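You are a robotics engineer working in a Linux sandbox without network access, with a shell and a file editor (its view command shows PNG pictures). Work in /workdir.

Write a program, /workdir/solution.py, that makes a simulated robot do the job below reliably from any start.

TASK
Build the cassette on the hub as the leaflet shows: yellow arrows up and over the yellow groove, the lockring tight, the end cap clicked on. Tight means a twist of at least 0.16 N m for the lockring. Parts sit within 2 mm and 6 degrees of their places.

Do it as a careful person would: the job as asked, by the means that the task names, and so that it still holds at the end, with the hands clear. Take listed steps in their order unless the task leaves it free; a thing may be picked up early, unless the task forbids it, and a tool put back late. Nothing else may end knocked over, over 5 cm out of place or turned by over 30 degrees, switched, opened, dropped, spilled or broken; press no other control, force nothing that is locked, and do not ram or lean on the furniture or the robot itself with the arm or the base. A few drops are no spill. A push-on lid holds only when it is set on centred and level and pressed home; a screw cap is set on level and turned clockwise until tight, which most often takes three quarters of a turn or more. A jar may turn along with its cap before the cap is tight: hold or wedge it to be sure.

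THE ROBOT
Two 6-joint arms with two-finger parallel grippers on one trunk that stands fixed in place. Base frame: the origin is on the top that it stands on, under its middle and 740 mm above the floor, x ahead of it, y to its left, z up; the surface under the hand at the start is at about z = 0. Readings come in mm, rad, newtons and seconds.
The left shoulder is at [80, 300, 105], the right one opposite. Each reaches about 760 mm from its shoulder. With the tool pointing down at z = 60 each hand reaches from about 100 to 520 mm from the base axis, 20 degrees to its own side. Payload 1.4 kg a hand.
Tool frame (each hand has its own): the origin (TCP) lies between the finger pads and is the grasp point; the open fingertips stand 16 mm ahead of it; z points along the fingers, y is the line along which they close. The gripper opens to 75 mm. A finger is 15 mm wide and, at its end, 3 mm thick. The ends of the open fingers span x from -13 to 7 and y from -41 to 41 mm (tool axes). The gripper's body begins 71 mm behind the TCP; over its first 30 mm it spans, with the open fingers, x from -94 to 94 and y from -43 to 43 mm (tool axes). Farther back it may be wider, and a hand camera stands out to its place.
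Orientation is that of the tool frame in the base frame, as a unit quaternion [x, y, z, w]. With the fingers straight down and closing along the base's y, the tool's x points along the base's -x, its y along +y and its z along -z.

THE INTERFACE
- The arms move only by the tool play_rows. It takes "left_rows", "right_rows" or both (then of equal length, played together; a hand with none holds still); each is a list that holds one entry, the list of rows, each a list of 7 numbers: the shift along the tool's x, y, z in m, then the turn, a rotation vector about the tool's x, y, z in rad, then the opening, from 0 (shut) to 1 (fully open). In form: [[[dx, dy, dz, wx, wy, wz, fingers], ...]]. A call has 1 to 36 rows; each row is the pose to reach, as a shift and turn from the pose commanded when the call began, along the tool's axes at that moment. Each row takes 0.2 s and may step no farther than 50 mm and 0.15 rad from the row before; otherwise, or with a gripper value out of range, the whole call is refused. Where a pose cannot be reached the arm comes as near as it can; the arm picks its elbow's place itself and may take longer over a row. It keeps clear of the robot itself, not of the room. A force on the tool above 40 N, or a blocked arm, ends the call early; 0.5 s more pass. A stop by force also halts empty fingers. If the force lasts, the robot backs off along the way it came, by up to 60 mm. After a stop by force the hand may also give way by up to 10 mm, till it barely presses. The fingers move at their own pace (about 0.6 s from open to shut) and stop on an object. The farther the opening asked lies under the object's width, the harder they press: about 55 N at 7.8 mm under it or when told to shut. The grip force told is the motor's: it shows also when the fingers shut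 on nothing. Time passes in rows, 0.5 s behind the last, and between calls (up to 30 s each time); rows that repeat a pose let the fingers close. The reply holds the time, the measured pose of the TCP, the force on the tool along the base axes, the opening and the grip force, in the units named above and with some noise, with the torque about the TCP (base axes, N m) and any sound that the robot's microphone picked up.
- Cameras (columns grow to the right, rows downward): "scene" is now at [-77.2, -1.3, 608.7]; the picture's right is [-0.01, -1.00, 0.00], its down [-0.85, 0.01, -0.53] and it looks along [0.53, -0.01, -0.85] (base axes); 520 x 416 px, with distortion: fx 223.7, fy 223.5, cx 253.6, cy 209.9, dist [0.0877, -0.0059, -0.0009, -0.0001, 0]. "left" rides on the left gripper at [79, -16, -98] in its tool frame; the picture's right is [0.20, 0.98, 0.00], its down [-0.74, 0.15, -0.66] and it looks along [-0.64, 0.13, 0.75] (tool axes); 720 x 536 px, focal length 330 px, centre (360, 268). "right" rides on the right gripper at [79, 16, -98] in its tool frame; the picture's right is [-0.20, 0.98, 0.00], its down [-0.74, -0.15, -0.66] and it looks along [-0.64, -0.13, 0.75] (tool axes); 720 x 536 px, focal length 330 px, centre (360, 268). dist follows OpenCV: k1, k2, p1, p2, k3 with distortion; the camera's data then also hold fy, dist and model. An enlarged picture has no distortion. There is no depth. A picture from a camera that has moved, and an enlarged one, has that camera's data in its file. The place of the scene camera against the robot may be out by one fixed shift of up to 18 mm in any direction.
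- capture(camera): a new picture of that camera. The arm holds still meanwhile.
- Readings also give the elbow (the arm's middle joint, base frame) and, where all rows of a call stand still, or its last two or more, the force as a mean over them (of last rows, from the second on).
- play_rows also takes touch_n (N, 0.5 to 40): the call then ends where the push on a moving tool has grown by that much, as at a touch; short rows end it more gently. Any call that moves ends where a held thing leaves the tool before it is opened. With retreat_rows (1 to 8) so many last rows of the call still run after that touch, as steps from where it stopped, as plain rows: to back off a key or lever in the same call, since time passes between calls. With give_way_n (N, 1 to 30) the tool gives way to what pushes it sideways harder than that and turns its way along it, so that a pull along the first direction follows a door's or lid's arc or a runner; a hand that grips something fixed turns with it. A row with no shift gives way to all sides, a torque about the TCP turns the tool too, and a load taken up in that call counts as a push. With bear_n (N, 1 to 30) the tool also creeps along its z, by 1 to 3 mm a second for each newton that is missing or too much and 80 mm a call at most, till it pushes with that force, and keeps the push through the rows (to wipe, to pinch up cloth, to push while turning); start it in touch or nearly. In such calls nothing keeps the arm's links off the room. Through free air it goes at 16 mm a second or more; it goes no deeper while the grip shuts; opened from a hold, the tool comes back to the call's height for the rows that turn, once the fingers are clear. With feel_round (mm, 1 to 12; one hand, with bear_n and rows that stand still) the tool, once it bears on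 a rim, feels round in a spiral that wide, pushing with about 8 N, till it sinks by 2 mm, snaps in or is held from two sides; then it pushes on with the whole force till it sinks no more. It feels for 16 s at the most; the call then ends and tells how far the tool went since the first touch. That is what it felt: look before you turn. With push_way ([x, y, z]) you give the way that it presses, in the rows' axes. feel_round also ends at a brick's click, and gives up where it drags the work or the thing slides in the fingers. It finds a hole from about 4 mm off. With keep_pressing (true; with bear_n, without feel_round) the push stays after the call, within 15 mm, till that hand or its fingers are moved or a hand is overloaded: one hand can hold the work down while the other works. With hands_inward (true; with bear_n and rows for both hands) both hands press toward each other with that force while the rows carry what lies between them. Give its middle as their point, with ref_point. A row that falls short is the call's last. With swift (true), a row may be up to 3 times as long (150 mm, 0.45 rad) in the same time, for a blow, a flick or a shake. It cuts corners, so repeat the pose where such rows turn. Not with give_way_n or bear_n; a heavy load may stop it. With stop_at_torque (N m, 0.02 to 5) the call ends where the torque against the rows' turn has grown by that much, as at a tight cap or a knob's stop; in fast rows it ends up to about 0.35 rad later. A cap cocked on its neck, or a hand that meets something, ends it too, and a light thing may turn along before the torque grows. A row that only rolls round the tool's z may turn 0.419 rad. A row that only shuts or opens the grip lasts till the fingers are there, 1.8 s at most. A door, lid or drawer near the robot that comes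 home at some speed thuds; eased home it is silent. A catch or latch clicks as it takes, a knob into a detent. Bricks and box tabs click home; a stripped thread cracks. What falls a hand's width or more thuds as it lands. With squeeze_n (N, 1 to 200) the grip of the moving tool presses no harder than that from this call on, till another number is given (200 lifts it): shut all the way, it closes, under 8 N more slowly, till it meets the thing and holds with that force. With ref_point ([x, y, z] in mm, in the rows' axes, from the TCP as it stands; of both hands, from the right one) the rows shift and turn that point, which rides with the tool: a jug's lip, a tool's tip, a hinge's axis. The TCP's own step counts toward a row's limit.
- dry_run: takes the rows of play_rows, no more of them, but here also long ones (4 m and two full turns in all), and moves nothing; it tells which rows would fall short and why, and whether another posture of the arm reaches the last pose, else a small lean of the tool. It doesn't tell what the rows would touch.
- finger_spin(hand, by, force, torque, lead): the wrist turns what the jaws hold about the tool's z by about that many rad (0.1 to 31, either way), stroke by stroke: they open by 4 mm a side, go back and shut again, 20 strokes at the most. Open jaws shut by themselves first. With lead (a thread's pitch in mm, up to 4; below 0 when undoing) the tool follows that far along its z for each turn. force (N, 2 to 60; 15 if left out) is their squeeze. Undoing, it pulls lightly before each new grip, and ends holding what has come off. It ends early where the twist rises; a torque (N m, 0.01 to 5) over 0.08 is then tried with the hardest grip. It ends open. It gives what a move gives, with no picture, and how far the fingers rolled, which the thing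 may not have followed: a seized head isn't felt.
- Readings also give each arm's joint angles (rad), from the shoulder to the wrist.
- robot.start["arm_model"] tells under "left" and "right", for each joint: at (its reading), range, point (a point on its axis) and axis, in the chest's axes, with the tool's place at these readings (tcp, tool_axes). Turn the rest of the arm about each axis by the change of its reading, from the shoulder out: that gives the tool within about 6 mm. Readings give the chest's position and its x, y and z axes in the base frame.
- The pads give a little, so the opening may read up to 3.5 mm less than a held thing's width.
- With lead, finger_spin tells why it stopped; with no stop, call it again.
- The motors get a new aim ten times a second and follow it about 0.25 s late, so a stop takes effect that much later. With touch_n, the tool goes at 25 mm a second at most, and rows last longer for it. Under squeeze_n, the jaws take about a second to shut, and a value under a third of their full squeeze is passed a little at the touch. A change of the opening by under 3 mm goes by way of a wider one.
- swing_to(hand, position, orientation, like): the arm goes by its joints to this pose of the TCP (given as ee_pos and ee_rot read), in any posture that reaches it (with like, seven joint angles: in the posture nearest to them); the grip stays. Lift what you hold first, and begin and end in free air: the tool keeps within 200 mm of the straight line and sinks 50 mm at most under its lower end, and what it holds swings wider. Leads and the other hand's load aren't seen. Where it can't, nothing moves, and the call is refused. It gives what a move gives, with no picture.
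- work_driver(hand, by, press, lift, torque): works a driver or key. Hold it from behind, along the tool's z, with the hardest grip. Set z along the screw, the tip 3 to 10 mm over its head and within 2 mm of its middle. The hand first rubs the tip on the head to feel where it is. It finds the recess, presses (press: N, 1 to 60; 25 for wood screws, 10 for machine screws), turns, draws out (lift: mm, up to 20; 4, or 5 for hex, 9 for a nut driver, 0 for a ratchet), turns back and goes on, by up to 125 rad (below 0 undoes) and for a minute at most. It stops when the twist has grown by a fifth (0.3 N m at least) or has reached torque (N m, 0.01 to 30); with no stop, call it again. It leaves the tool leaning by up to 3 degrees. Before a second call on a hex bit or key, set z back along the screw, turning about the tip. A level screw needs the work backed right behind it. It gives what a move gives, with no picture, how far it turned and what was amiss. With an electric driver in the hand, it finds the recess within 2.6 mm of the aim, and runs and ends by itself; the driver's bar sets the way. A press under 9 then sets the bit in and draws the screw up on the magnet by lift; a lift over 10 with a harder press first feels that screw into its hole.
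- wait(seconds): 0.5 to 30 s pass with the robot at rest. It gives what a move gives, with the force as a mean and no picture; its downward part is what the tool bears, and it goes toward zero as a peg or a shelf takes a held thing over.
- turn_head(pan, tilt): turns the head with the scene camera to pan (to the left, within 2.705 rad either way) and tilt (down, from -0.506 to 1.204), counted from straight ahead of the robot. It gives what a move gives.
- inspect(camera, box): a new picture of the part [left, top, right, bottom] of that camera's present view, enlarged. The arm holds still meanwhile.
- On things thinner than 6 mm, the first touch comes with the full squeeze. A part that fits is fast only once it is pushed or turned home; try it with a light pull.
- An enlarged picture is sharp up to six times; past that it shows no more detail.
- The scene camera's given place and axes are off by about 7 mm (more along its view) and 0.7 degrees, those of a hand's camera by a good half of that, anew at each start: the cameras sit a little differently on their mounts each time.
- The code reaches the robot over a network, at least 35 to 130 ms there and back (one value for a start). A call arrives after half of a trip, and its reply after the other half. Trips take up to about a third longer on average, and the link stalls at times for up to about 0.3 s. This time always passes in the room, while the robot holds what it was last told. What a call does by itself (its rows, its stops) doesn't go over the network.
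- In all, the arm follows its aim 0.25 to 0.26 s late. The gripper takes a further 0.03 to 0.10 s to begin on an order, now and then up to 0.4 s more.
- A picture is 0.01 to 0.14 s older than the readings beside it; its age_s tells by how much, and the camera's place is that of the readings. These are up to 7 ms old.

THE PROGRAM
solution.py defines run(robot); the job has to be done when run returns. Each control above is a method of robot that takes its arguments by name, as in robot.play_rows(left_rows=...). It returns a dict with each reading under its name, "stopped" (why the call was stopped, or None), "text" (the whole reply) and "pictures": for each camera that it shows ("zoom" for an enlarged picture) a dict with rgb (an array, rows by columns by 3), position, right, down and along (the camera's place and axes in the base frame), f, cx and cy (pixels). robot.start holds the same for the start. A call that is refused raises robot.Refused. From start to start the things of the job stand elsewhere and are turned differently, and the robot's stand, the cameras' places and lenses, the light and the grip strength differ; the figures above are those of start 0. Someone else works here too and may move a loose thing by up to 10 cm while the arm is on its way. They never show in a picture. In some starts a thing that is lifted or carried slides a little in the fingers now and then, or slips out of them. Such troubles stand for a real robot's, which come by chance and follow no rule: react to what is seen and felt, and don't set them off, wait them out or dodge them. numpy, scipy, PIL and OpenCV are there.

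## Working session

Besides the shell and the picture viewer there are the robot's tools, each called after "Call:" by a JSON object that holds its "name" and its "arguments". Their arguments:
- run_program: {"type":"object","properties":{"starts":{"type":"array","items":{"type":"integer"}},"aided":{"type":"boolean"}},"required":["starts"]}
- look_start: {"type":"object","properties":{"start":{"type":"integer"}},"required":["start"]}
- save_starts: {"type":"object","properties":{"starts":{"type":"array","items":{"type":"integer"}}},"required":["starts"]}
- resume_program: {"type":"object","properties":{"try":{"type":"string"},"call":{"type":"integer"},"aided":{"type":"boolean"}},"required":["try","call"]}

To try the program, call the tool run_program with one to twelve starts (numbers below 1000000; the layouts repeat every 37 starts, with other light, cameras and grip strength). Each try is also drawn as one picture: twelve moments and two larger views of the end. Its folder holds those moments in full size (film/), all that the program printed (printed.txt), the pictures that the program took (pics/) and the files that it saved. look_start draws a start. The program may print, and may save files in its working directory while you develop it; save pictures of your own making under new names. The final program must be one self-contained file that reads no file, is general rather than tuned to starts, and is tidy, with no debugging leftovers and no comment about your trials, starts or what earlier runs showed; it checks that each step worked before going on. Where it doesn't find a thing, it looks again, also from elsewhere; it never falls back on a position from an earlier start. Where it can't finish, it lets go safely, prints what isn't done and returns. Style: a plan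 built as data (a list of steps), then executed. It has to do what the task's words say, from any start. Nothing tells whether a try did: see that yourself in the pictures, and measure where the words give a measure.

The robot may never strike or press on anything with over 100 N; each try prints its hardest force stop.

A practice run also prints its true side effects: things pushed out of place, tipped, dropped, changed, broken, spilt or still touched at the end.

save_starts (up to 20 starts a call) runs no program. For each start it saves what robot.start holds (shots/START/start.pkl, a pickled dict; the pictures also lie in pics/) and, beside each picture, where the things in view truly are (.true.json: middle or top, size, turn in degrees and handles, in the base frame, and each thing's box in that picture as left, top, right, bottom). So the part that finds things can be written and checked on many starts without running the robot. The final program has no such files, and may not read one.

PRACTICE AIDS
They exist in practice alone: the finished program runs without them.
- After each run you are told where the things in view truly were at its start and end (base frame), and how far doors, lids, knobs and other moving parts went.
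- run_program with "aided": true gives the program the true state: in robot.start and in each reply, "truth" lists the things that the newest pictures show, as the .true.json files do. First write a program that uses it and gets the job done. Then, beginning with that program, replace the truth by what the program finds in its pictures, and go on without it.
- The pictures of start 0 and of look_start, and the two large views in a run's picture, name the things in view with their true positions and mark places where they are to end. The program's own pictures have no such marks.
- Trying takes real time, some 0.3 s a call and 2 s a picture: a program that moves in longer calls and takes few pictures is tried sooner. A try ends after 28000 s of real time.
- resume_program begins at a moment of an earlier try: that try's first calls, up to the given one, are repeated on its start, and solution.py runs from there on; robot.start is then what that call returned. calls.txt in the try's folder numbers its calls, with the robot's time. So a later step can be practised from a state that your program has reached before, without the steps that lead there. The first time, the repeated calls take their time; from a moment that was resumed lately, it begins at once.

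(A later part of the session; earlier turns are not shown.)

```bash
cd /workdir; cat devlog.py; cat x9.py; cat src/m_job.py; cat build.py
```

```text
import pickle,os,time,sys
from PIL import Image
np.set_printoptions(precision=2,suppress=True,linewidth=190)
class Spy:
    def __init__(s,r,n=0): s.r=r;s.start=r.start;s.n=n;s.Refused=r.Refused;s.log=[];s.pics=[]
    def __getattr__(s,k):
        def f(**a):
            s.n+=1;t=time.time();rep=getattr(s.r,k)(**a)
            s.log.append((s.n,k,a,{x:v for x,v in rep.items() if x!='pictures'},time.time()-t))
            for p in rep.get('pictures',{}).values(): s.lastpic=(s.n,p)
            if rep.get('stopped'): note('STOPPED',k,rep['stopped'])
            if k!='inspect':
                for l in rep['text'].split('\n'):
                    if (':' not in l[:24] and 'allow a turn' not in l) or 'sound' in l or 'heard' in l: note('  text:',l[:300])
            return rep
        return f
SPY=None;LOGF=None;QUIET=True
def note(*a):
    global LOGF
    if LOGF is None: LOGF=open('dev.txt','w')
    print(SPY.n if SPY else '',*a,file=LOGF,flush=True)
class Pk(pickle.Pickler):
    def persistent_id(s,o):
        if isinstance(o,Spy): return 'ROBOT'
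        if isinstance(o,type) and globals().get(o.__name__) is o and o.__module__==Spy.__module__: return o.__name__
        if isinstance(o,Picture): return 'PIC'
class Un(pickle.Unpickler):
    def persistent_load(s,k): return SPY if k=='ROBOT' else None if k=='PIC' else globals()[k]
def dump(o,f):
    with open(f,'wb') as h: Pk(h).dump(o)
def undump(f): return Un(open(f,'rb')).load()
def overlay(pic,things,hidden):
    im=pic.rgb.copy()
    for t in things:
        s=Sight(pic,t,hidden)
        for u,v in pic.pixels(apply(s.view(),s.points)): cv2.circle(im,(int((u-.5)*16),int((v-.5)*16)),18,(0,255,0),-1,cv2.LINE_AA,4)
    return im
_fit=Cell.fit;_picture=Cell.picture
def picture(self,*a,**k):
    p=_picture(self,*a,**k);p.n=SPY.n;p.data={x:v for x,v in SPY.lastpic[1].items() if x!='rgb'};os.makedirs('raw',exist_ok=True);cv2.imwrite(f'raw/{p.n:04d}.png',p.rgb[...,::-1],[cv2.IMWRITE_PNG_COMPRESSION,1]);return p
def fit(self,pictures,things,least=None):
    t=time.time();os.makedirs('fit',exist_ok=True);tag=f'fit/{pictures[-1].n:04d}'
    while os.path.exists(tag+'.pkl'): tag+='b'
    dump((self,[(p.n,p.data,p.camera) for p in pictures],things,least),tag+'.pkl')
    cam=pictures[0].camera;before=[inv(cam.pose())@x.pose() for x in things]
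    ok=_fit(self,pictures,things,least)
    note('fit',[p.camera.name+'x%.1f'%(p.focal/p.camera.focal) for p in pictures],'OK' if ok else 'REJECTED',' '.join('%s q%.2f d%.1f/%.1f'%(x.name[:9],self.quality[x],norm(offset(b,inv(cam.pose())@x.pose())[:3]),np.degrees(norm(offset(b,inv(cam.pose())@x.pose())[3:]))) for x,b in zip(things,before) if self.quality[x]),'t%.1f'%(time.time()-t))
    Image.fromarray(np.hstack([cv2.resize(overlay(p,things,self.hidden),(720,536)) for p in pictures])).save(tag+'.jpg',quality=88)
    return ok
Cell.fit=fit;Cell.picture=picture
def spy(robot,n=0):
    global SPY
    SPY=Spy(robot,n);return SPY
def finish(): pickle.dump(SPY.log,open('calls.pkl','wb'))
def status(j):
    for a in j.arms: note(a.name,'off',np.degrees(a.tool.value[:6]),'sag',np.degrees(a.tool.value[6:12]),'rest',np.degrees(a.tool.value[12:]),'sd',np.degrees(np.sqrt(np.diag(j.belief.cover)[a.tool.rows][:6])))
    for t in j.fixtures+[j.leaflet]: note(t.name,t.pose()[:3,3],np.degrees(offset(np.eye(4),t.pose())[3:]))
def resumed(robot):
    f=open('/workdir/resume.txt').read().split()[0];spy(robot,int(f.split('ck')[-1].split('.')[0]));j=undump('/workdir/runs/'+f)
    if 'Job' in globals(): j.__class__=Job
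    if 'reshape' in globals(): reshape(j)
    return j
def loadpic(run,n,d,cam):
    d=dict(d);d['rgb']=np.array(Image.open(f'/workdir/runs/{run}/raw/{n:04d}.png').convert('RGB'));p=Picture(d,cam);p.n=n;p.data=d;return p
def loadfit(run,tag):
    j,ps,th,least=undump(f'/workdir/runs/{run}/fit/{tag}.pkl');return j,[loadpic(run,*p) for p in ps],th,least
def deg(o): return np.r_[o[:3],np.degrees(o[3:])]
def reshape(j):
    for t in j.things: t.shape.screen=getattr(t.shape,'screen',None)
    j.leaflet.shape=leaflet_shape();j.things[0].shape=post_shape()
    old=[t for t in j.things if t.name.startswith('next work')]
    for t in old: t.shape=Shape()
    old[0].shape=neighbours_shape();old[0].parent=j.stand
    if 'lockring' not in j.parts:
        for key, shape in (("lockring", lockring_shape()), ("end cap", cap_shape())):
            j.parts[key] = j.add(key, shape, j.table, np.eye(4), spread(0, 0));j.parts[key].lost = True
    if not hasattr(j,'sounds'):
        j.sounds=[];j.add('feet of the posts',post_feet_shape(),j.tray,np.eye(4),spread(0,0))
        for t in j.things: t.unread=False;t.lost=getattr(t,'lost',False)
        for a in j.arms: a.hold=None
    j.hub.shape=freehub_shape();j.tray.shape=tray_shape();j.stand.shape=stand_shape();j.rack.shape=rack_shape()
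    for k,t in j.parts.items():
        if k[0]=='s': t.shape=spacer_shape()
        elif k=='lockring': t.shape=lockring_shape()
        elif k=='end cap': t.shape=cap_shape()
        elif k[0] in '12': t.shape=sprocket_shape(int(k),SPACER if int(k)<13 else 0)
_play=Arm.play;LAG=[]
def play(self,aims,opening=None,**o):
    a0,q0=self.aim,self.tool.q;r=_play(self,aims,opening,**o);LAG.append((SPY.n,self.side,a0,q0,np.array(aims),self.tool.q,self.force,self.torque,o))
    note('   play',self.name[0],len(aims),'lag',np.degrees(np.array(aims)[-1]-self.tool.q),'F',self.force,'w',self.width,'g',self.grip,o or '',np.r_[self.cell.error(self.held)] if self.held and hasattr(self.cell,'error') and norm(self.cell.error(self.held)[0])<45 else '');return r
Arm.play=play
def finish(): pickle.dump(SPY.log,open('calls.pkl','wb'));pickle.dump(LAG,open('lag.pkl','wb'))
def ck(j): dump(j,f'ck{SPY.n}.pkl');note('CHECKPOINT')
_watch=Stacking.watch
def watch(self,part,*a,**k):
    b=np.r_[self.error(part)];g=part.value;_watch(self,part,*a,**k)
    note('WATCH',part.name,b,'->',np.r_[self.error(part)],'dG',deg(offset(g,part.value)))
Stacking.watch=watch
def traced(cls,name,ckpt=False):
    f=getattr(cls,name)
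    def g(self,*a,**k):
        if ckpt: ck(self)
        note('>>',name,*[getattr(x,'name',x if isinstance(x,str) else '') for x in a],'t',next((c[3]['clock'] for c in SPY.log[::-1] if 'clock' in c[3]),0) if SPY else 0);r=f(self,*a,**k)
        if isinstance(r,(bool,np.bool_)): note('<<',name,r)
        return r
    g.__name__=name;setattr(cls,name,g)
for c,n in((Handling,'take'),(Handling,'hand_over'),(Stacking,'bring'),(Stacking,'thread'),(Stacking,'let_down'),(Stacking,'seated'),(Finding,'find'),(Finding,'examine'),(Finding,'identify'),(Handling,'stand_up'),(Handling,'set_down'),(Handling,'pass_on'),(Handling,'scoop'),(Handling,'put_aside'),(Handling,'read_in_hand'),(Handling,'read_arrow'),(Handling,'withdraw'),(Stacking,'press'),(Closing,'take_ring'),(Closing,'push_home'),(Job,'lies_on_hub')): traced(c,n)
import traceback
def clock(): return next((c[3]['clock'] for c in SPY.log[::-1] if 'clock' in c[3]),0)
def report(step,e):
    where=[f.name for f in traceback.extract_tb(e.__traceback__) if f.name!='g'][2:]
    print(SPY.n,step.__name__,e,'/'.join(where));note('TROUBLE',step.__name__,e,where)
    if not isinstance(e,Trouble): print(''.join(traceback.format_exception(e)[-3:]))
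Job.report=staticmethod(report)
_perform=Job.perform
def perform(self,step,*a):
    self.at=(step.__name__,*a);ck(self);note('=====',*self.at,'t',clock());ok=_perform(self,step,*a)
    if step.__name__=='calibrate': status(self)
    return ok
Job.perform=perform
_stroke=Closing.stroke
def stroke(self,arm,push):
    r=_stroke(self,arm,push);note('STROKE',arm.name,push,r,'h',self.height(self.parts['lockring']),[c[3][arm.name+'_wrist_torque'][2] for c in SPY.log[-7:] if 'clock' in c[3]]);return r
Closing.stroke=stroke
_identify=Finding.identify
def identify(self,arm,part,seed):
    _identify(self,arm,part,seed);note('IDENT',part.name,'seed',seed[:3,3],'lost' if part.lost else (part.pose()[:3,3],part.pose()[:3,2],'yaw',round(np.degrees(np.arctan2(part.pose()[1,0],part.pose()[0,0]))),'unread',part.unread))
Finding.identify=identify
_withdraw=Handling.withdraw
def withdraw(self):
    e=sys.exc_info()[1];where=[f.name for f in traceback.extract_tb(e.__traceback__) if f.name!='g'] if e else ''
    note('WITHDRAW after',e,where)
    if where and where[0]!='perform': print(SPY.n,' (',e,'/'.join(where),')')
    _withdraw(self)
Handling.withdraw=withdraw
_run=run
def run(robot):
    t=time.time()
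    try: _run(spy(robot))
    finally: finish();print('real',round(time.time()-t),'clock',clock())
def go_on(j):
    names=[(s.__name__,*a) for s,*a in PLAN]
    for step in PLAN[names.index(j.at):]:
        if not j.perform(*step): print('GAVE UP',j.at);break
class Job(Closing): pass
def clock(): return [c[3]['clock'] for c in SPY.log if 'clock' in c[3]][-1]
def experiment(j):
    for key,frac in(('23',.5),('s1',.4),('21',0),('s2',.75),('19',.85),('s3',0),('15',.3),('14',.5),('s4',.55),('12',.85),('s5',.2),('11',.3)):
        part=j.parts[key]
        try:
            arm,grip=j.fetch(part)
            if j.clearance(arm,arm.solve(j.over_hub(28)@inv(part.value))[0][None])[0]<20: j.other(arm).travel(RESTING)
            stops=[arm.aim]+[arm.tool.reading_for(q) for q in j.route(arm,arm.solve(j.over_hub(28)@inv(part.value))[0],arm.width)]
            aims=np.vstack([arm.ramp(a,b,42) for a,b in zip(stops,stops[1:])]);n=int(frac*len(aims))
            if n: arm.play(aims[:n])
            print(key,arm.name,'let go at',part.pose()[:3,3]);arm.play(aims[n:],grip.opening+10);arm.held=None;part.lost=True
            print('  ',[l for l in arm.heard.split('\n') if 'heard' in l])
        except Trouble as e: print(key,'TROUBLE',e);part.lost=True
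    for a in j.arms: a.travel(RESTING)
    ck(j);S=j.stand.pose();pics=[]
    for p,r in [((0,y,0),240) for y in(0,-330,250)]+[((x,y,0),130) for x in(-130,60) for y in(-300,-100,100,280)]:
        pics.append(j.picture(j.scene,apply(S,p),r));j.fit(pics[-1:],j.fixtures)
    for arm,p in((j.right,(0,-220,0)),(j.right,(-100,-60,0)),(j.left,(-20,200,0)),(j.left,(-120,60,0))):
        j.go(arm,j.viewpoint(arm,apply(S,p),300,(-.2,0,1)),SLIT);j.look_round(arm)
    for a in j.arms: a.travel(RESTING)
    j.picture(j.scene);ck(j)
def run(robot):
    j=resumed(robot);t=time.time()
    try: experiment(j)
    except Trouble as e: print('TROUBLE',e);note('TROUBLE',e)
    finally: finish();print('real',round(time.time()-t),'clock',clock())


# ----------------------------------------------------------------------------------------- job

class Job(Closing):
    """The steps of the plan. Each can be begun again from whatever a failed try has left."""

    def clear_away(self, key):
        """Moves a loose part that would end up under the cassette."""
        part = self.parts[key]
        self.find(part)
        if norm(part.pose()[:2, 3] - self.hub.pose()[:2, 3]) < 130:
            self.stand_up(part)

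    def read_arrows(self, *keys):
        """Sees how some sprockets are turned, and looks for those that are not in their holders."""
        parts = [self.parts[key] for key in keys]
        self.study([part for part in parts if part.unread and not part.lost])
        for part in parts:
            if part.unread:
                self.find(part)

    def lies_on_hub(self, part):
        """Whether a part is on the hub already; if it is lost, it is looked for first."""
        if part.lost:
            self.find(part)
        move, turn = self.error(part)
        return norm(move[:2]) < 3 and move[2] < part.shape.engaged + 1.5 and norm(turn[:2]) < 12

    def pick_up(self, part):
        if part.unread or not self.fetch(part):
            if not part.shape.colour:
                return self.scoop(part)
            self.stand_up(part)
            if not self.fetch(part):
                raise Trouble(f"no hand can take the {part.name} to the hub")

    def thread_on(self, part):
        """Takes a part and works it onto the hub. Returns the hand, which still holds it."""
        self.pick_up(part)
        regrip = False
        for attempt in range(4):
            if regrip and not part.shape.colour:
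                self.pass_on(part)
            arm = self.carrier(part)
            try:
                self.bring(arm, part)
                if attempt and part.shape.teeth:
                    self.read_arrow(self.close_up(self.watchers[0], part), part)
                regrip = arm.hold.pinch and not len(self.way_down(arm, part))
                if not regrip:
                    self.thread(arm, part)
                    return arm
            except Trouble:
                if not arm.held or attempt > 1:
                    raise
                self.withdraw()
                regrip = attempt > 0
        raise Trouble(f"the {part.name} does not go on the hub")

    def mount(self, key):
        """Sets a sprocket or a spacer on the splines and sees that it lies on the stack."""
        part = self.parts[key]
        if self.lies_on_hub(part):
            part.attach(self.table, spread(0, 0))
            self.expect_seated(part)
            self.watchers = [self.scene]
        else:
            self.let_down(self.thread_on(part), part)
        for tamped, mm in enumerate((0.8, 0.8, 1.3)):
            if tamped:
                self.press(part, 2 * BORE + 4, 7)
            if any(self.seated(part, camera, mm) for camera in self.watchers):
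                return
        raise Missing(part)

    def screw_on(self, key):
        """Screws the lockring down until it has been found tight at its seat twice in a row."""
        part, firm = self.parts[key], 0
        if self.lies_on_hub(part):
            part.attach(self.hub, spread(0, 0))
        else:
            arm = self.thread_on(part)
            self.other(arm).travel(RESTING)
            self.stroke(arm, 3)
            self.leave(arm, part, -1.5)
        for _ in range(24):
            arm = self.take_ring(part)
            height = self.height(part)
            degrees, tight = self.stroke(arm, 3 * (height > -2.3))
            self.leave(arm, part, max(height - RING_PITCH * degrees / 360, RING_SEAT))
            self.spot(arm, part)
            firm = firm + 1 if tight and (not firm or degrees < 30) else 0
            if firm > 1:
                break
        if firm < 2 or self.height(part) > RING_SEAT + 1.8:
            raise Trouble("the lockring is not tight at its seat")

    def click_on(self, key):
        """Pushes the end cap on until it snaps."""
        part = self.parts[key]
        if self.lies_on_hub(part):
            part.attach(self.hub, spread(0, 0))
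        else:
            self.sounds.clear()
            arm = self.thread_on(part)
            self.push_home(arm)
            self.leave(arm, part, 3.5)
            self.spot(arm, part)
        if not self.snapped():
            self.press(part, 12, 28)
        if not self.snapped():
            raise Trouble("the end cap has not clicked")

    def stand_clear(self):
        for arm in self.arms:
            arm.travel(RESTING)

    def recover(self, trouble):
        """Frees the hands after a step has failed."""
        self.withdraw()
        for arm in self.arms:
            if arm.held:
                self.put_aside(arm)
        if isinstance(trouble, Missing):
            trouble.part.lost = True

    def perform(self, step, *arguments):
        """Tries a step until it works, and frees the hands after each failure. Returns whether it worked."""
        for _ in range(5):
            try:
                step(self, *arguments)
                return True
            except Exception as trouble:
                self.report(step, trouble)
                try:
                    self.recover(trouble)
                except Exception as further:
                    self.report(Job.recover, further)
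        return False

    @staticmethod
    def report(step, trouble):
        print(f"{step.__name__}: {trouble}")


LEAFLET_ORDER = "25 s1 23 s2 21 s3 19 s4 17 s5 15 s6 14 s7 13 12 11".split()
PLAN = [
    (Job.open_view,),
    (Job.find_fixtures,),
    (Job.calibrate,),
    (Job.clear_away, "lockring"),
    (Job.clear_away, "end cap"),
    (Job.read_arrows, "14", "13", "12", "11"),
    (Job.read_arrows, "25", "23", "21", "19", "17", "15"),
    *((Job.mount, key) for key in LEAFLET_ORDER),
    (Job.screw_on, "lockring"),
    (Job.click_on, "end cap"),
    (Job.stand_clear,),
]


def run(robot):
    job = Job(robot)
    for done, step in enumerate(PLAN):
        if not job.perform(*step):
            print("Not done:", "; ".join(" ".join([step.__name__, *arguments]) for step, *arguments in PLAN[done:]))
            job.perform(Job.stand_clear)
            return
    print("The cassette is built.")
import sys,glob
s=''.join(open(f).read() for f in sorted(glob.glob('/workdir/src/*.py')))
for f in sys.argv[1:]: s+='\n\n'+open(f).read()
open('/workdir/solution.py','w').write(s)
```

```bash
cd /workdir; cat src/i_handling.py
```

```text
# ------------------------------------------------------------------------------------ handling

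SEAT_TURN = rz(180)


def joint_rating(first, second):
    """Ratings of all pairs; the worse of the two counts most."""
    return np.minimum(first[:, None], second) + 0.2 * (first[:, None] + second)


def alike(part, grips):
    """Which grips can stand in for each other: a round part may be set down with another turn."""
    return np.eye(len(grips.styles), dtype=bool) if part.shape.teeth else grips.styles[:, None] == grips.styles


def only_best(ratings, within):
    return np.where(ratings > ratings.max() - within, ratings, -np.inf)


class Handling(Survey):
    """Takes parts and carries them."""

    def go(self, arm, goal, opening=None, ignore=()):
        """Travels, and lets the other arm make way if need be."""
        q = goal if goal.ndim == 1 else arm.solve(goal)[0]
        try:
            if self.clearance(arm, q[None], opening, ignore)[0] < min(15, self.clearance(arm, q[None], opening, ignore, [])[0]):
                raise Trouble("the other arm is in the way")
            self.route(arm, q, max(arm.width, opening or 0), ignore)
        except Trouble:
            self.other(arm).travel(RESTING)
        arm.travel(q, opening, ignore)

    def carrier(self, part):
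        return next((arm for arm in self.arms if arm.held is part), None)

    def withdraw(self):
        """Takes the hands out of close quarters after something went wrong: an empty one backs off, a full one rises."""
        for arm in sorted(self.arms, key=lambda arm: bool(arm.held)):
            here = arm.pose()
            rise = np.clip(self.over_hub(22)[2, 3] - arm.held.pose()[2, 3], 10, 60) if arm.held else 0
            goal = shift(0, 0, rise) @ here if arm.held else here @ shift(0, 0, -30)
            poses = np.array([between(here, goal, share) for share in (0, 0.5, 0.75, 1)])
            q, room = arm.solve(poses)
            gaps = self.clearance(arm, q)
            best = np.where(room > 0.01, gaps, -np.inf).argmax()
            if gaps[0] < 15 and best:
                if not arm.held:
                    arm.fingers_to(max(arm.opening, arm.width + 4))
                arm.glide(poses[best], 6)

    # ---- choosing grips

    def rate(self, arm, poses, width, ignore, needed):
        """How good each of some ways is. A way is a column of tool poses; each row has to keep the
        distance in needed. A way that cannot be gone gets minus infinity."""
        q, room = arm.solve(poses)
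        room = room.min(0)
        able = np.flatnonzero(room > 0.05)
        rating = np.full(len(room), -np.inf)
        if len(able):
            spare = np.min([self.clearance(arm, row[able], width, ignore, []) - least for row, least in zip(q, needed)], 0)
            rating[able] = np.where(spare > 0, np.sqrt(np.minimum(room[able] / 0.4, 1)) + 0.7 * np.sqrt(np.clip(spare / 15, 0, 1)), -np.inf)
        return rating

    def rate_picks(self, arm, part, grips, here=None):
        """Ratings of grips for taking a part from where it is, or from another pose."""
        here = part.pose() if here is None else here
        poses = np.array([here @ grips.poses, here @ grips.backed_off(20), shift(0, 0, 30) @ here @ grips.poses])
        return self.rate(arm, poses, grips.opening, (part, self.holder(part)), (1.5, 8, 8)) - grips.costs

    def holder(self, part):
        return part.parent if part.parent in self.fixtures else None

    def over_hub(self, height):
        return self.hub.pose() @ shift(0, 0, height) @ SEAT_TURN

    def on_hub(self):
        return [thing for thing in self.things if self.hub in (thing, thing.parent)]

    def rate_places(self, arm, part, grips):
        low = part.shape.entry - 7
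        poses = np.array([self.over_hub(low) @ grips.poses, self.over_hub(28) @ grips.poses,
                          self.over_hub(low) @ grips.backed_off(15)])
        rating = self.rate(arm, poses, grips.opening, self.on_hub(), (5, 10, 8)) - grips.costs
        if grips.pinch:
            for height in np.linspace(self.stack_top() + 4, low, 3, endpoint=False):
                deep = self.over_hub(height) @ grips.poses
                rating -= 0.17 * np.isinf(self.rate(arm, deep[None], 6, self.on_hub() + [self.stand], (2,)))
        if part.shape.threaded:
            able = np.isfinite(rating).reshape(36, -1)
            sweep = np.cumprod([np.roll(able, k, 0) for k in range(1, 13)], 0).sum(0).ravel()
            rating = np.where(sweep > 2, 0.5 * rating + 0.08 * sweep, -np.inf)
        return rating

    def stack(self):
        """The sprockets and spacers on the hub, lowest first."""
        return sorted((part for part in self.parts.values() if part.parent is self.hub and not part.shape.colour),
                      key=lambda part: part.value[2, 3])

    def stack_top(self):
        return sum(part.shape.height for part in self.stack()) - 36.2

    def choose(self, part, grips, picks, places):
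        """The rating of the best grip for both taking a part and setting it down, and its number for each."""
        ratings = np.where(alike(part, grips), joint_rating(picks, places), -np.inf)
        return ratings.max(), *np.unravel_index(ratings.argmax(), ratings.shape)

    def poses_in_air(self):
        """Random poses in the free room between the arms."""
        poses = shifts(*self.random.uniform((220, -220, 180), (420, 160, 340), (8000, 3)).T)
        poses[:, :3, :3] = Rotation.from_quat(self.random.normal(size=(len(poses), 4))).as_matrix()
        return poses

    def meeting(self, giver, part, ours, offered, theirs, wanted):
        """The best way to pass a part to the other hand, by the ratings of the grips for each: the
        two grips and the pose of the part, or None."""
        taker = self.other(giver)
        first, second = (np.flatnonzero(np.isfinite(rating)) for rating in (offered, wanted))
        if not len(first) or not len(second):
            return None
        (these, radii), (those, sizes) = giver.hand_balls(ours.opening), taker.hand_balls(theirs.opening)
        needed = radii + 0.035 * norm(these) + (sizes + 0.035 * norm(those))[:, None] + 1
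        those = apply(theirs.poses[second], those)
        gaps = np.array([(distances(those, balls) - needed).min((1, 2)) for balls in apply(ours.poses[first], these)])
        worth = np.where(gaps > 0, joint_rating(offered[first], wanted[second]) + 0.04 * np.minimum(gaps, 12), -np.inf)
        poses, best = self.poses_in_air(), (-np.inf, None)
        for k in np.argsort(-worth - 0.2 * self.random.random(worth.shape), None)[:min(20, np.isfinite(worth).sum())]:
            i, j = first[k // len(second)], second[k % len(second)]
            able = poses[giver.solve(poses @ ours.poses[i])[1] > 0.12]
            (q, room), (p, space) = (arm.solve(np.array([able @ grip.poses, able @ grip.backed_off(20)]))
                                     for arm, grip in ((giver, ours[i]), (taker, theirs[j])))
            room = np.minimum(room.min(0), space.min(0))
            for n in np.argsort(-room)[:12]:
                rating = worth.flat[k] + np.sqrt(np.clip(room[n] / 0.4, 0, 1))
                if (room[n] > 0.12 and rating > best[0]
                        and self.clearance(giver, q[:, n], ours.opening, (part,), []).min() > 30
                        and self.clearance(taker, p[:, n], theirs.opening, (part,), []).min() > 30
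                        and (self.clearance(taker, p[:, n], theirs.opening, (part,), q[:1, n]) > (2, 12)).all()):
                    best = rating, (ours[i], theirs[j], able[n])
        return best[1]

    def relay(self, giver, part, ours, offered):
        """Meetings that bring a part into a good grip for the hub. Where the hands would be in each
        other's way, they pass it to and fro by pinches, about a third of a turn further each time."""
        finals, pinches, meetings = placing_grips(part.shape), pinch_grips(part.shape), []
        places = np.array([np.where(alike(part, finals), self.rate_places(arm, part, finals), -np.inf).max(1) for arm in self.arms])
        places = dict(zip(self.arms, only_best(places, 0.4)))
        for _ in range(5 * np.isfinite(offered).any()):
            taker = self.other(giver)
            last = self.meeting(giver, part, ours, offered, finals, places[taker])
            if last:
                return meetings + [last]
            off = np.abs(wrap(pinches.sides() - ours.sides()[offered.argmax()] - 120))
            further = np.where(off < 75, 1.5 - pinches.costs - (off - 12).clip(0) / 30, -np.inf)
            meetings.append(self.meeting(giver, part, ours, offered, pinches, further))
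            if not meetings[-1]:
                break
            giver, ours, offered = taker, meetings[-1][1][None], np.array([1.5])
        return []

    # ---- looking

    def look_round(self, arm):
        """Places a hand against the fixtures."""
        return self.fit([self.picture(arm.camera)], self.fixtures)

    def close_up(self, camera, part):
        margin = 6 + 2 * norm(part.doubt(camera)[:3])
        return self.picture(camera, apply(part.pose(), (0, 0, part.shape.height / 2)), part.shape.radius + margin)

    def tinted(self, picture, part):
        """Whether a part's colour shows where the part is believed to be."""
        shape = part.shape
        body = apply(part.pose(), np.vstack([level(circle(0.85 * shape.radius, 20)[0], z * shape.height) for z in (0.5, 0.7, 0.9)]))
        body = body[~self.hidden(body, picture.camera.pose()[:3, 3], part)]
        return len(body) > 0 and picture.sample(picture.colour(shape.colour), picture.project(body)).mean() > 0.4

    def recognise(self, picture, part):
        """Fits a part to a picture if its edges and its colour are there."""
        kept = self.belief.keep()
        if self.fit([picture], list(filter(None, (part, self.holder(part)))), {part: 0.34}):
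            if not part.shape.colour or self.tinted(picture, part):
                return True
        self.belief.restore(kept)
        return False

    def spot(self, arm, part):
        """Finds a part in a close picture, though it may have moved a little."""
        picture = self.close_up(arm.camera, part)
        for doubt in (0.2, 1.5, 4):
            part.loosen(spread(doubt, np.multiply(1.5 * doubt, (1, 1, 0.5 * bool(part.shape.teeth)))))
            if self.recognise(picture, part):
                return
        raise Missing(part)

    def read_arrow(self, picture, part):
        """Finds a sprocket and its arrow."""
        turns, middle = np.arange(-180.0, 180), part.shape.spots[0][1].mean(0)
        for _ in range(3):
            fitted = self.recognise(picture, part)
            poses = part.pose() @ rz(turns)
            hidden = self.hidden(apply(poses, middle[None])[:, 0], picture.camera.pose()[:3, 3], part)
            scores = self.scan(picture, part.shape, poses) * ~hidden
            near = wrap(turns - turns[scores.argmax()])
            if scores.max() < 0.4 or scores[np.abs(near) > 25].max() > 0.7 * scores.max():
                return False
            turn = wrap(turns[scores.argmax()] + np.average(near, weights=scores ** 4 * (np.abs(near) < 25)))
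            if fitted and abs(turn) < 5:
                part.unread = False
                return True
            part.value = part.value @ rz(turn)
            part.loosen(spread(0.3, (0, 0, 3)))
        return False

    def nearer_arm(self, point):
        return min(self.arms, key=lambda arm: norm(point[:2] - (60, -300 * arm.side)))

    def study(self, left):
        """Reads the arrows of some sprockets, from as few places as will do."""
        for attempt in range(len(left) + 3):
            if not left:
                return
            middle = np.mean([part.pose()[:3, 3] for part in (left if attempt == 0 else left[:1])], 0)
            arm = self.nearer_arm(middle)
            way = left[0].pose()[:3, 2] + (-0.3, 0, 0.9) + self.random.normal(size=3) * 0.1 * min(attempt, 3)
            self.go(arm, self.viewpoint(arm, middle, 270 if attempt == 0 else 200, way), SLIT)
            self.look_round(arm)
            left = [part for part in left
                    if not (arm.camera.shows(part.pose()[:3, 3]) and self.read_arrow(self.close_up(arm.camera, part), part))]

    def read_in_hand(self, arm, part):
        """Shows a held sprocket to the head's camera, one face after the other, until its arrow is read."""
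        eye = self.scene.pose()[:3, 3]
        for _ in range(6):
            part.turn_over(spread(1.2, 2.5))
            poses = self.poses_in_air()
            q, room = arm.solve(poses @ inv(part.value))
            facing = (poses[:, :3, 2] * unit(eye - poses[:, :3, 3])).sum(1).clip(None, 0.85) * (room > 0.15)
            some = np.argsort(-facing)[:60]
            hidden = [arm.hides(apply(poses[k], level(circle(21, 12)[0], 0)), eye, q[k]).mean() for k in some]
            best = some[(facing[some] - hidden - 2 * (self.clearance(arm, q[some], others=[]) < 30)).argmax()]
            self.other(arm).travel(RESTING)
            arm.travel(q[best])
            self.look_round(arm)
            if self.read_arrow(self.close_up(self.scene, part), part):
                return
        raise Trouble(f"the arrow of the {part.name} is not in sight")

    # ---- taking

    def grasp(self, arm, part, grip):
        """Closes on a part from a little way off."""
        self.look_round(arm)
        self.spot(arm, part)
        near = grip.backed_off(-3 if grip.pinch else 3)
        arm.glide(part.pose() @ near, 6)
        self.spot(arm, part)
        arm.settle(part.pose() @ near, 3, 2, tries=2)
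        arm.glide(part.pose() @ grip.poses, 5)
        for attempt in range(3):
            if attempt:
                arm.fingers_to(grip.opening)
            arm.settle(part.pose() @ grip.poses, 1.6 if grip.pinch else 1.0, 1.2, tries=3)
            if grip.kind == "edge":
                arm.glide(part.pose() @ shift(0, 0, -11) @ grip.poses, 2)
            arm.fingers_to(0, squeeze_n=grip.squeeze)
            if abs((inv(part.pose()) @ arm.pose() - grip.poses)[2, 3]) < grip.play:
                break
        if abs(arm.width - grip.width + 1) > (6 if grip.kind == "edge" else 3):
            arm.fingers_to(grip.opening)
            arm.glide(part.pose() @ grip.backed_off(20), 6)
            raise Missing(part)

    def clasp(self, arm, part, grip):
        """Lets a part ride with a hand, centred between its pads."""
        ideal, believed = inv(grip.poses), inv(arm.pose()) @ part.pose()
        turn = offset(ideal, believed)[3:] * ([0, 0, 1] if grip.pinch else [1, 1, 0])
        value = ideal @ frame(turn=turn)
        value[[0, 2], 3] = believed[[0, 2], 3]
        yaw = 2.5 * bool(part.shape.teeth)
        part.put(arm.tool, value, spread((1.5, 1.5, 0.5), (0.8, 0.8, yaw)) if grip.pinch else spread(1.0, (2.5, 2.5, yaw)))
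        arm.held, arm.hold = part, grip

    def approach(self, arm, part, grip, travel):
        """Goes to a little way off a grip. A hand that is to pinch first rolls aside, to see the face."""
        goal = arm.solve(part.pose() @ grip.backed_off(20))[0]
        if grip.pinch:
            views = goal + np.outer([-0.7, -0.5, 0.5, 0.7], np.eye(6)[5])
            sight = np.abs((inv(part.pose()) @ forward(arm.side, views) @ arm.camera.value)[:, 2, 3])
            sight *= (arm.solve(forward(arm.side, views))[1] > 0.02) & (self.clearance(arm, views, grip.opening, (part,)) > 8)
            if sight.any():
                travel(arm, views[sight.argmax()], grip.opening, (part,))
                self.look_round(arm)
                self.spot(arm, part)
        travel(arm, part.pose() @ grip.backed_off(20), grip.opening, (part,))

    def take(self, arm, part, grip):
        self.approach(arm, part, grip, self.go)
        self.grasp(arm, part, grip)
        self.clasp(arm, part, grip)
        arm.glide(shift(0, 0, 30) @ arm.pose(), 6)

    def hand_over(self, part, pick, place, pose):
        giver = self.carrier(part)
        taker = self.other(giver)
        self.go(giver, pose @ inv(part.value))
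        self.look_round(giver)
        self.spot(giver, part)
        self.approach(taker, part, place, Arm.travel)
        self.grasp(taker, part, place)
        self.clasp(taker, part, place)
        giver.held = None
        giver.fingers_to(pick.opening)
        giver.glide(giver.pose() @ shift(0, 0, -pick.entry - 25), 8)

    def pass_on(self, part, meetings=()):
        """Passes a held part from hand to hand until the grip suits the hub. Where no meetings are
        given, or one has failed, they are planned from the grip as it is."""
        for _ in range(3):
            arm = self.carrier(part)
            try:
                meetings = meetings or self.relay(arm, part, arm.hold.like(inv(part.value)[None]), np.array([1.5]))
                for meeting in meetings:
                    self.hand_over(part, *meeting)
            except Trouble:
                if not self.carrier(part):
                    raise
                self.withdraw()
                meetings = ()
            if meetings:
                if not part.shape.teeth:
                    arm = self.carrier(part)
                    turns = arm.hold.like(rz(np.arange(0, 360, 10)) @ arm.hold.poses)
                    part.value = part.value @ rz(-10 * self.rate_places(arm, part, turns).argmax())
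                return
        raise Trouble(f"the {part.name} cannot be brought into a good grip")

    def fetch(self, part):
        """Gets a part into a hand that can set it on the hub. Returns False if it lies too awkwardly."""
        grips = placing_grips(part.shape)
        picks = {arm: self.rate_picks(arm, part, grips) for arm in self.arms}
        choices = {arm: self.choose(part, grips, picks[arm], self.rate_places(arm, part, grips)) for arm in self.arms}
        arm = max(self.arms, key=lambda arm: choices[arm][0] + 0.1 * arm.side)
        rating, pick, place = choices[arm]
        if rating < 0.95 and grips.pinch:
            relays = {giver: self.relay(giver, part, grips, offered)
                      for giver, offered in zip(self.arms, only_best(np.array(list(picks.values())), 0.5))}
            giver = min(self.arms, key=lambda arm: len(relays[arm]) or np.inf)
            if relays[giver] and rating < 1.1 - 0.15 * len(relays[giver]):
                self.take(giver, part, relays[giver][0][0])
                self.pass_on(part, relays[giver])
                return True
        if np.isfinite(rating):
            self.take(arm, part, grips[pick])
            part.value = part.value @ grips.poses[pick] @ inv(grips.poses[place])
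        return np.isfinite(rating)

    def scoop(self, part):
        """Takes a sprocket or a spacer that lies anyhow with the grip that has most room, and passes it on."""
        offers = []
        for grips in (edge_grips(part.shape), pinch_grips(part.shape), placing_grips(part.shape)):
            fingers = apply(part.pose() @ grips.poses, [(-1.5, side * (grips.opening / 2 + 2), 8) for side in (-1, 1)])
            room = self.room_at(fingers.reshape(-1, 3), part).reshape(-1, 2).min(1)
            offers += [(self.rate_picks(arm, part, grips) + 0.05 * room.clip(0, 11), arm, grips) for arm in self.arms]
        ratings, arm, grips = max(offers, key=lambda offer: offer[0].max())
        if np.isinf(ratings.max()):
            raise Trouble(f"no hand reaches the {part.name}")
        self.take(arm, part, grips[(ratings + 0.1 * self.random.random(len(ratings))).argmax()])
        self.spot(arm, part)
        if part.unread:
            self.read_in_hand(arm, part)
        self.pass_on(part)

    # ---- putting aside

    def room_at(self, points, part):
        """How far points are from all things but one part."""
        return np.min([block_distance(apply(inv(thing.pose()), points), np.array(thing.shape.bulk)) for thing in self.things
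                       if thing.shape.bulk and thing is not part and not thing.lost], 0)

    def free_spot(self, part):
        """A place on the table between the arms with room around it."""
        spots = level(grid(np.arange(150, 400, 10), np.arange(-240, 60, 10)), self.table.pose()[2, 3])
        room = np.minimum(self.room_at(spots, part), norm(spots[:, :2] - self.hub.pose()[:2, 3]) - 90)
        return shift(*spots[(np.minimum(room, 65) - 0.1 * norm(spots[:, :2] - (220, -100))).argmax()])

    def set_down(self, part, spot):
        arm = self.carrier(part)
        self.go(arm, shift(0, 0, 30) @ spot @ inv(part.value))
        self.look_round(arm)
        self.recognise(self.close_up(arm.camera, part), part)
        arm.glide(shift(0, 0, 6) @ spot @ inv(part.value), 5)
        arm.settle(shift(0, 0, 4) @ spot, 2.5, 3, part.value, 2)
        arm.glide(shift(0, 0, -1) @ spot @ inv(part.value), 2)
        arm.held = None
        arm.fingers_to(arm.hold.opening)
        part.put(self.table, inv(self.table.pose()) @ shift(*part.pose()[:2, 3], self.table.pose()[2, 3]), spread((3, 3, 1), (1, 1, 0)))
        arm.glide(shift(0, 0, 10) @ arm.pose() @ shift(0, 0, -25 - arm.hold.entry * arm.hold.pinch), 6)

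    def put_aside(self, arm):
        """Lays down what a hand holds, as flat as the grip allows. It has to be found again."""
        part = arm.held
        turn, tilt, spin, gap = grid(np.arange(0, 360, 30), np.arange(0, 181, 20), np.arange(0, 360, 30), (1, 7)).T
        upright, slope = polar(1, tilt).T
        spots = self.free_spot(part) @ shifts(0, 0, gap + part.shape.radius * slope - part.shape.height * upright.clip(None, 0))
        spots = spots @ rz(turn) @ ry(tilt) @ rz(spin)
        tools = np.array([spots, shift(0, 0, 30) @ spots]) @ inv(part.value)
        ratings = self.rate(arm, tools, arm.hold.opening, (part,), (2, 8)) - 2 * slope - gap / 15
        if np.isinf(ratings.max()):
            raise Trouble(f"there is no place to lay the {part.name} down")
        self.set_down(part, spots[ratings.argmax()])
        part.lost, part.unread = True, bool(part.shape.teeth)

    def stand_up(self, part):
        """Stands the lockring or the end cap upright at a free spot. If it has to be turned over, it changes hands."""
        spot, tops, unders = self.free_spot(part), placing_grips(part.shape), underside_grips(part.shape)
        settings = {arm: self.rate_picks(arm, part, tops, spot) for arm in self.arms}
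        (rating, pick, place), arm = max(((self.choose(part, tops, self.rate_picks(arm, part, tops), settings[arm]), arm)
                                          for arm in self.arms), key=lambda choice: choice[0][0])
        if np.isfinite(rating):
            self.take(arm, part, tops[pick])
            part.value = part.value @ tops.poses[pick] @ inv(tops.poses[place])
            return self.set_down(part, spot)
        offers = [(self.rate_picks(arm, part, grips), arm, grips) for arm in self.arms for grips in (unders, tops)]
        for picks, arm, grips in sorted(offers, key=lambda offer: -offer[0].max()):
            meeting = self.meeting(arm, part, grips, picks, tops, settings[self.other(arm)])
            if meeting:
                self.take(arm, part, meeting[0])
                self.hand_over(part, *meeting)
                return self.set_down(part, spot)
        raise Trouble(f"no hand reaches the {part.name}")
```

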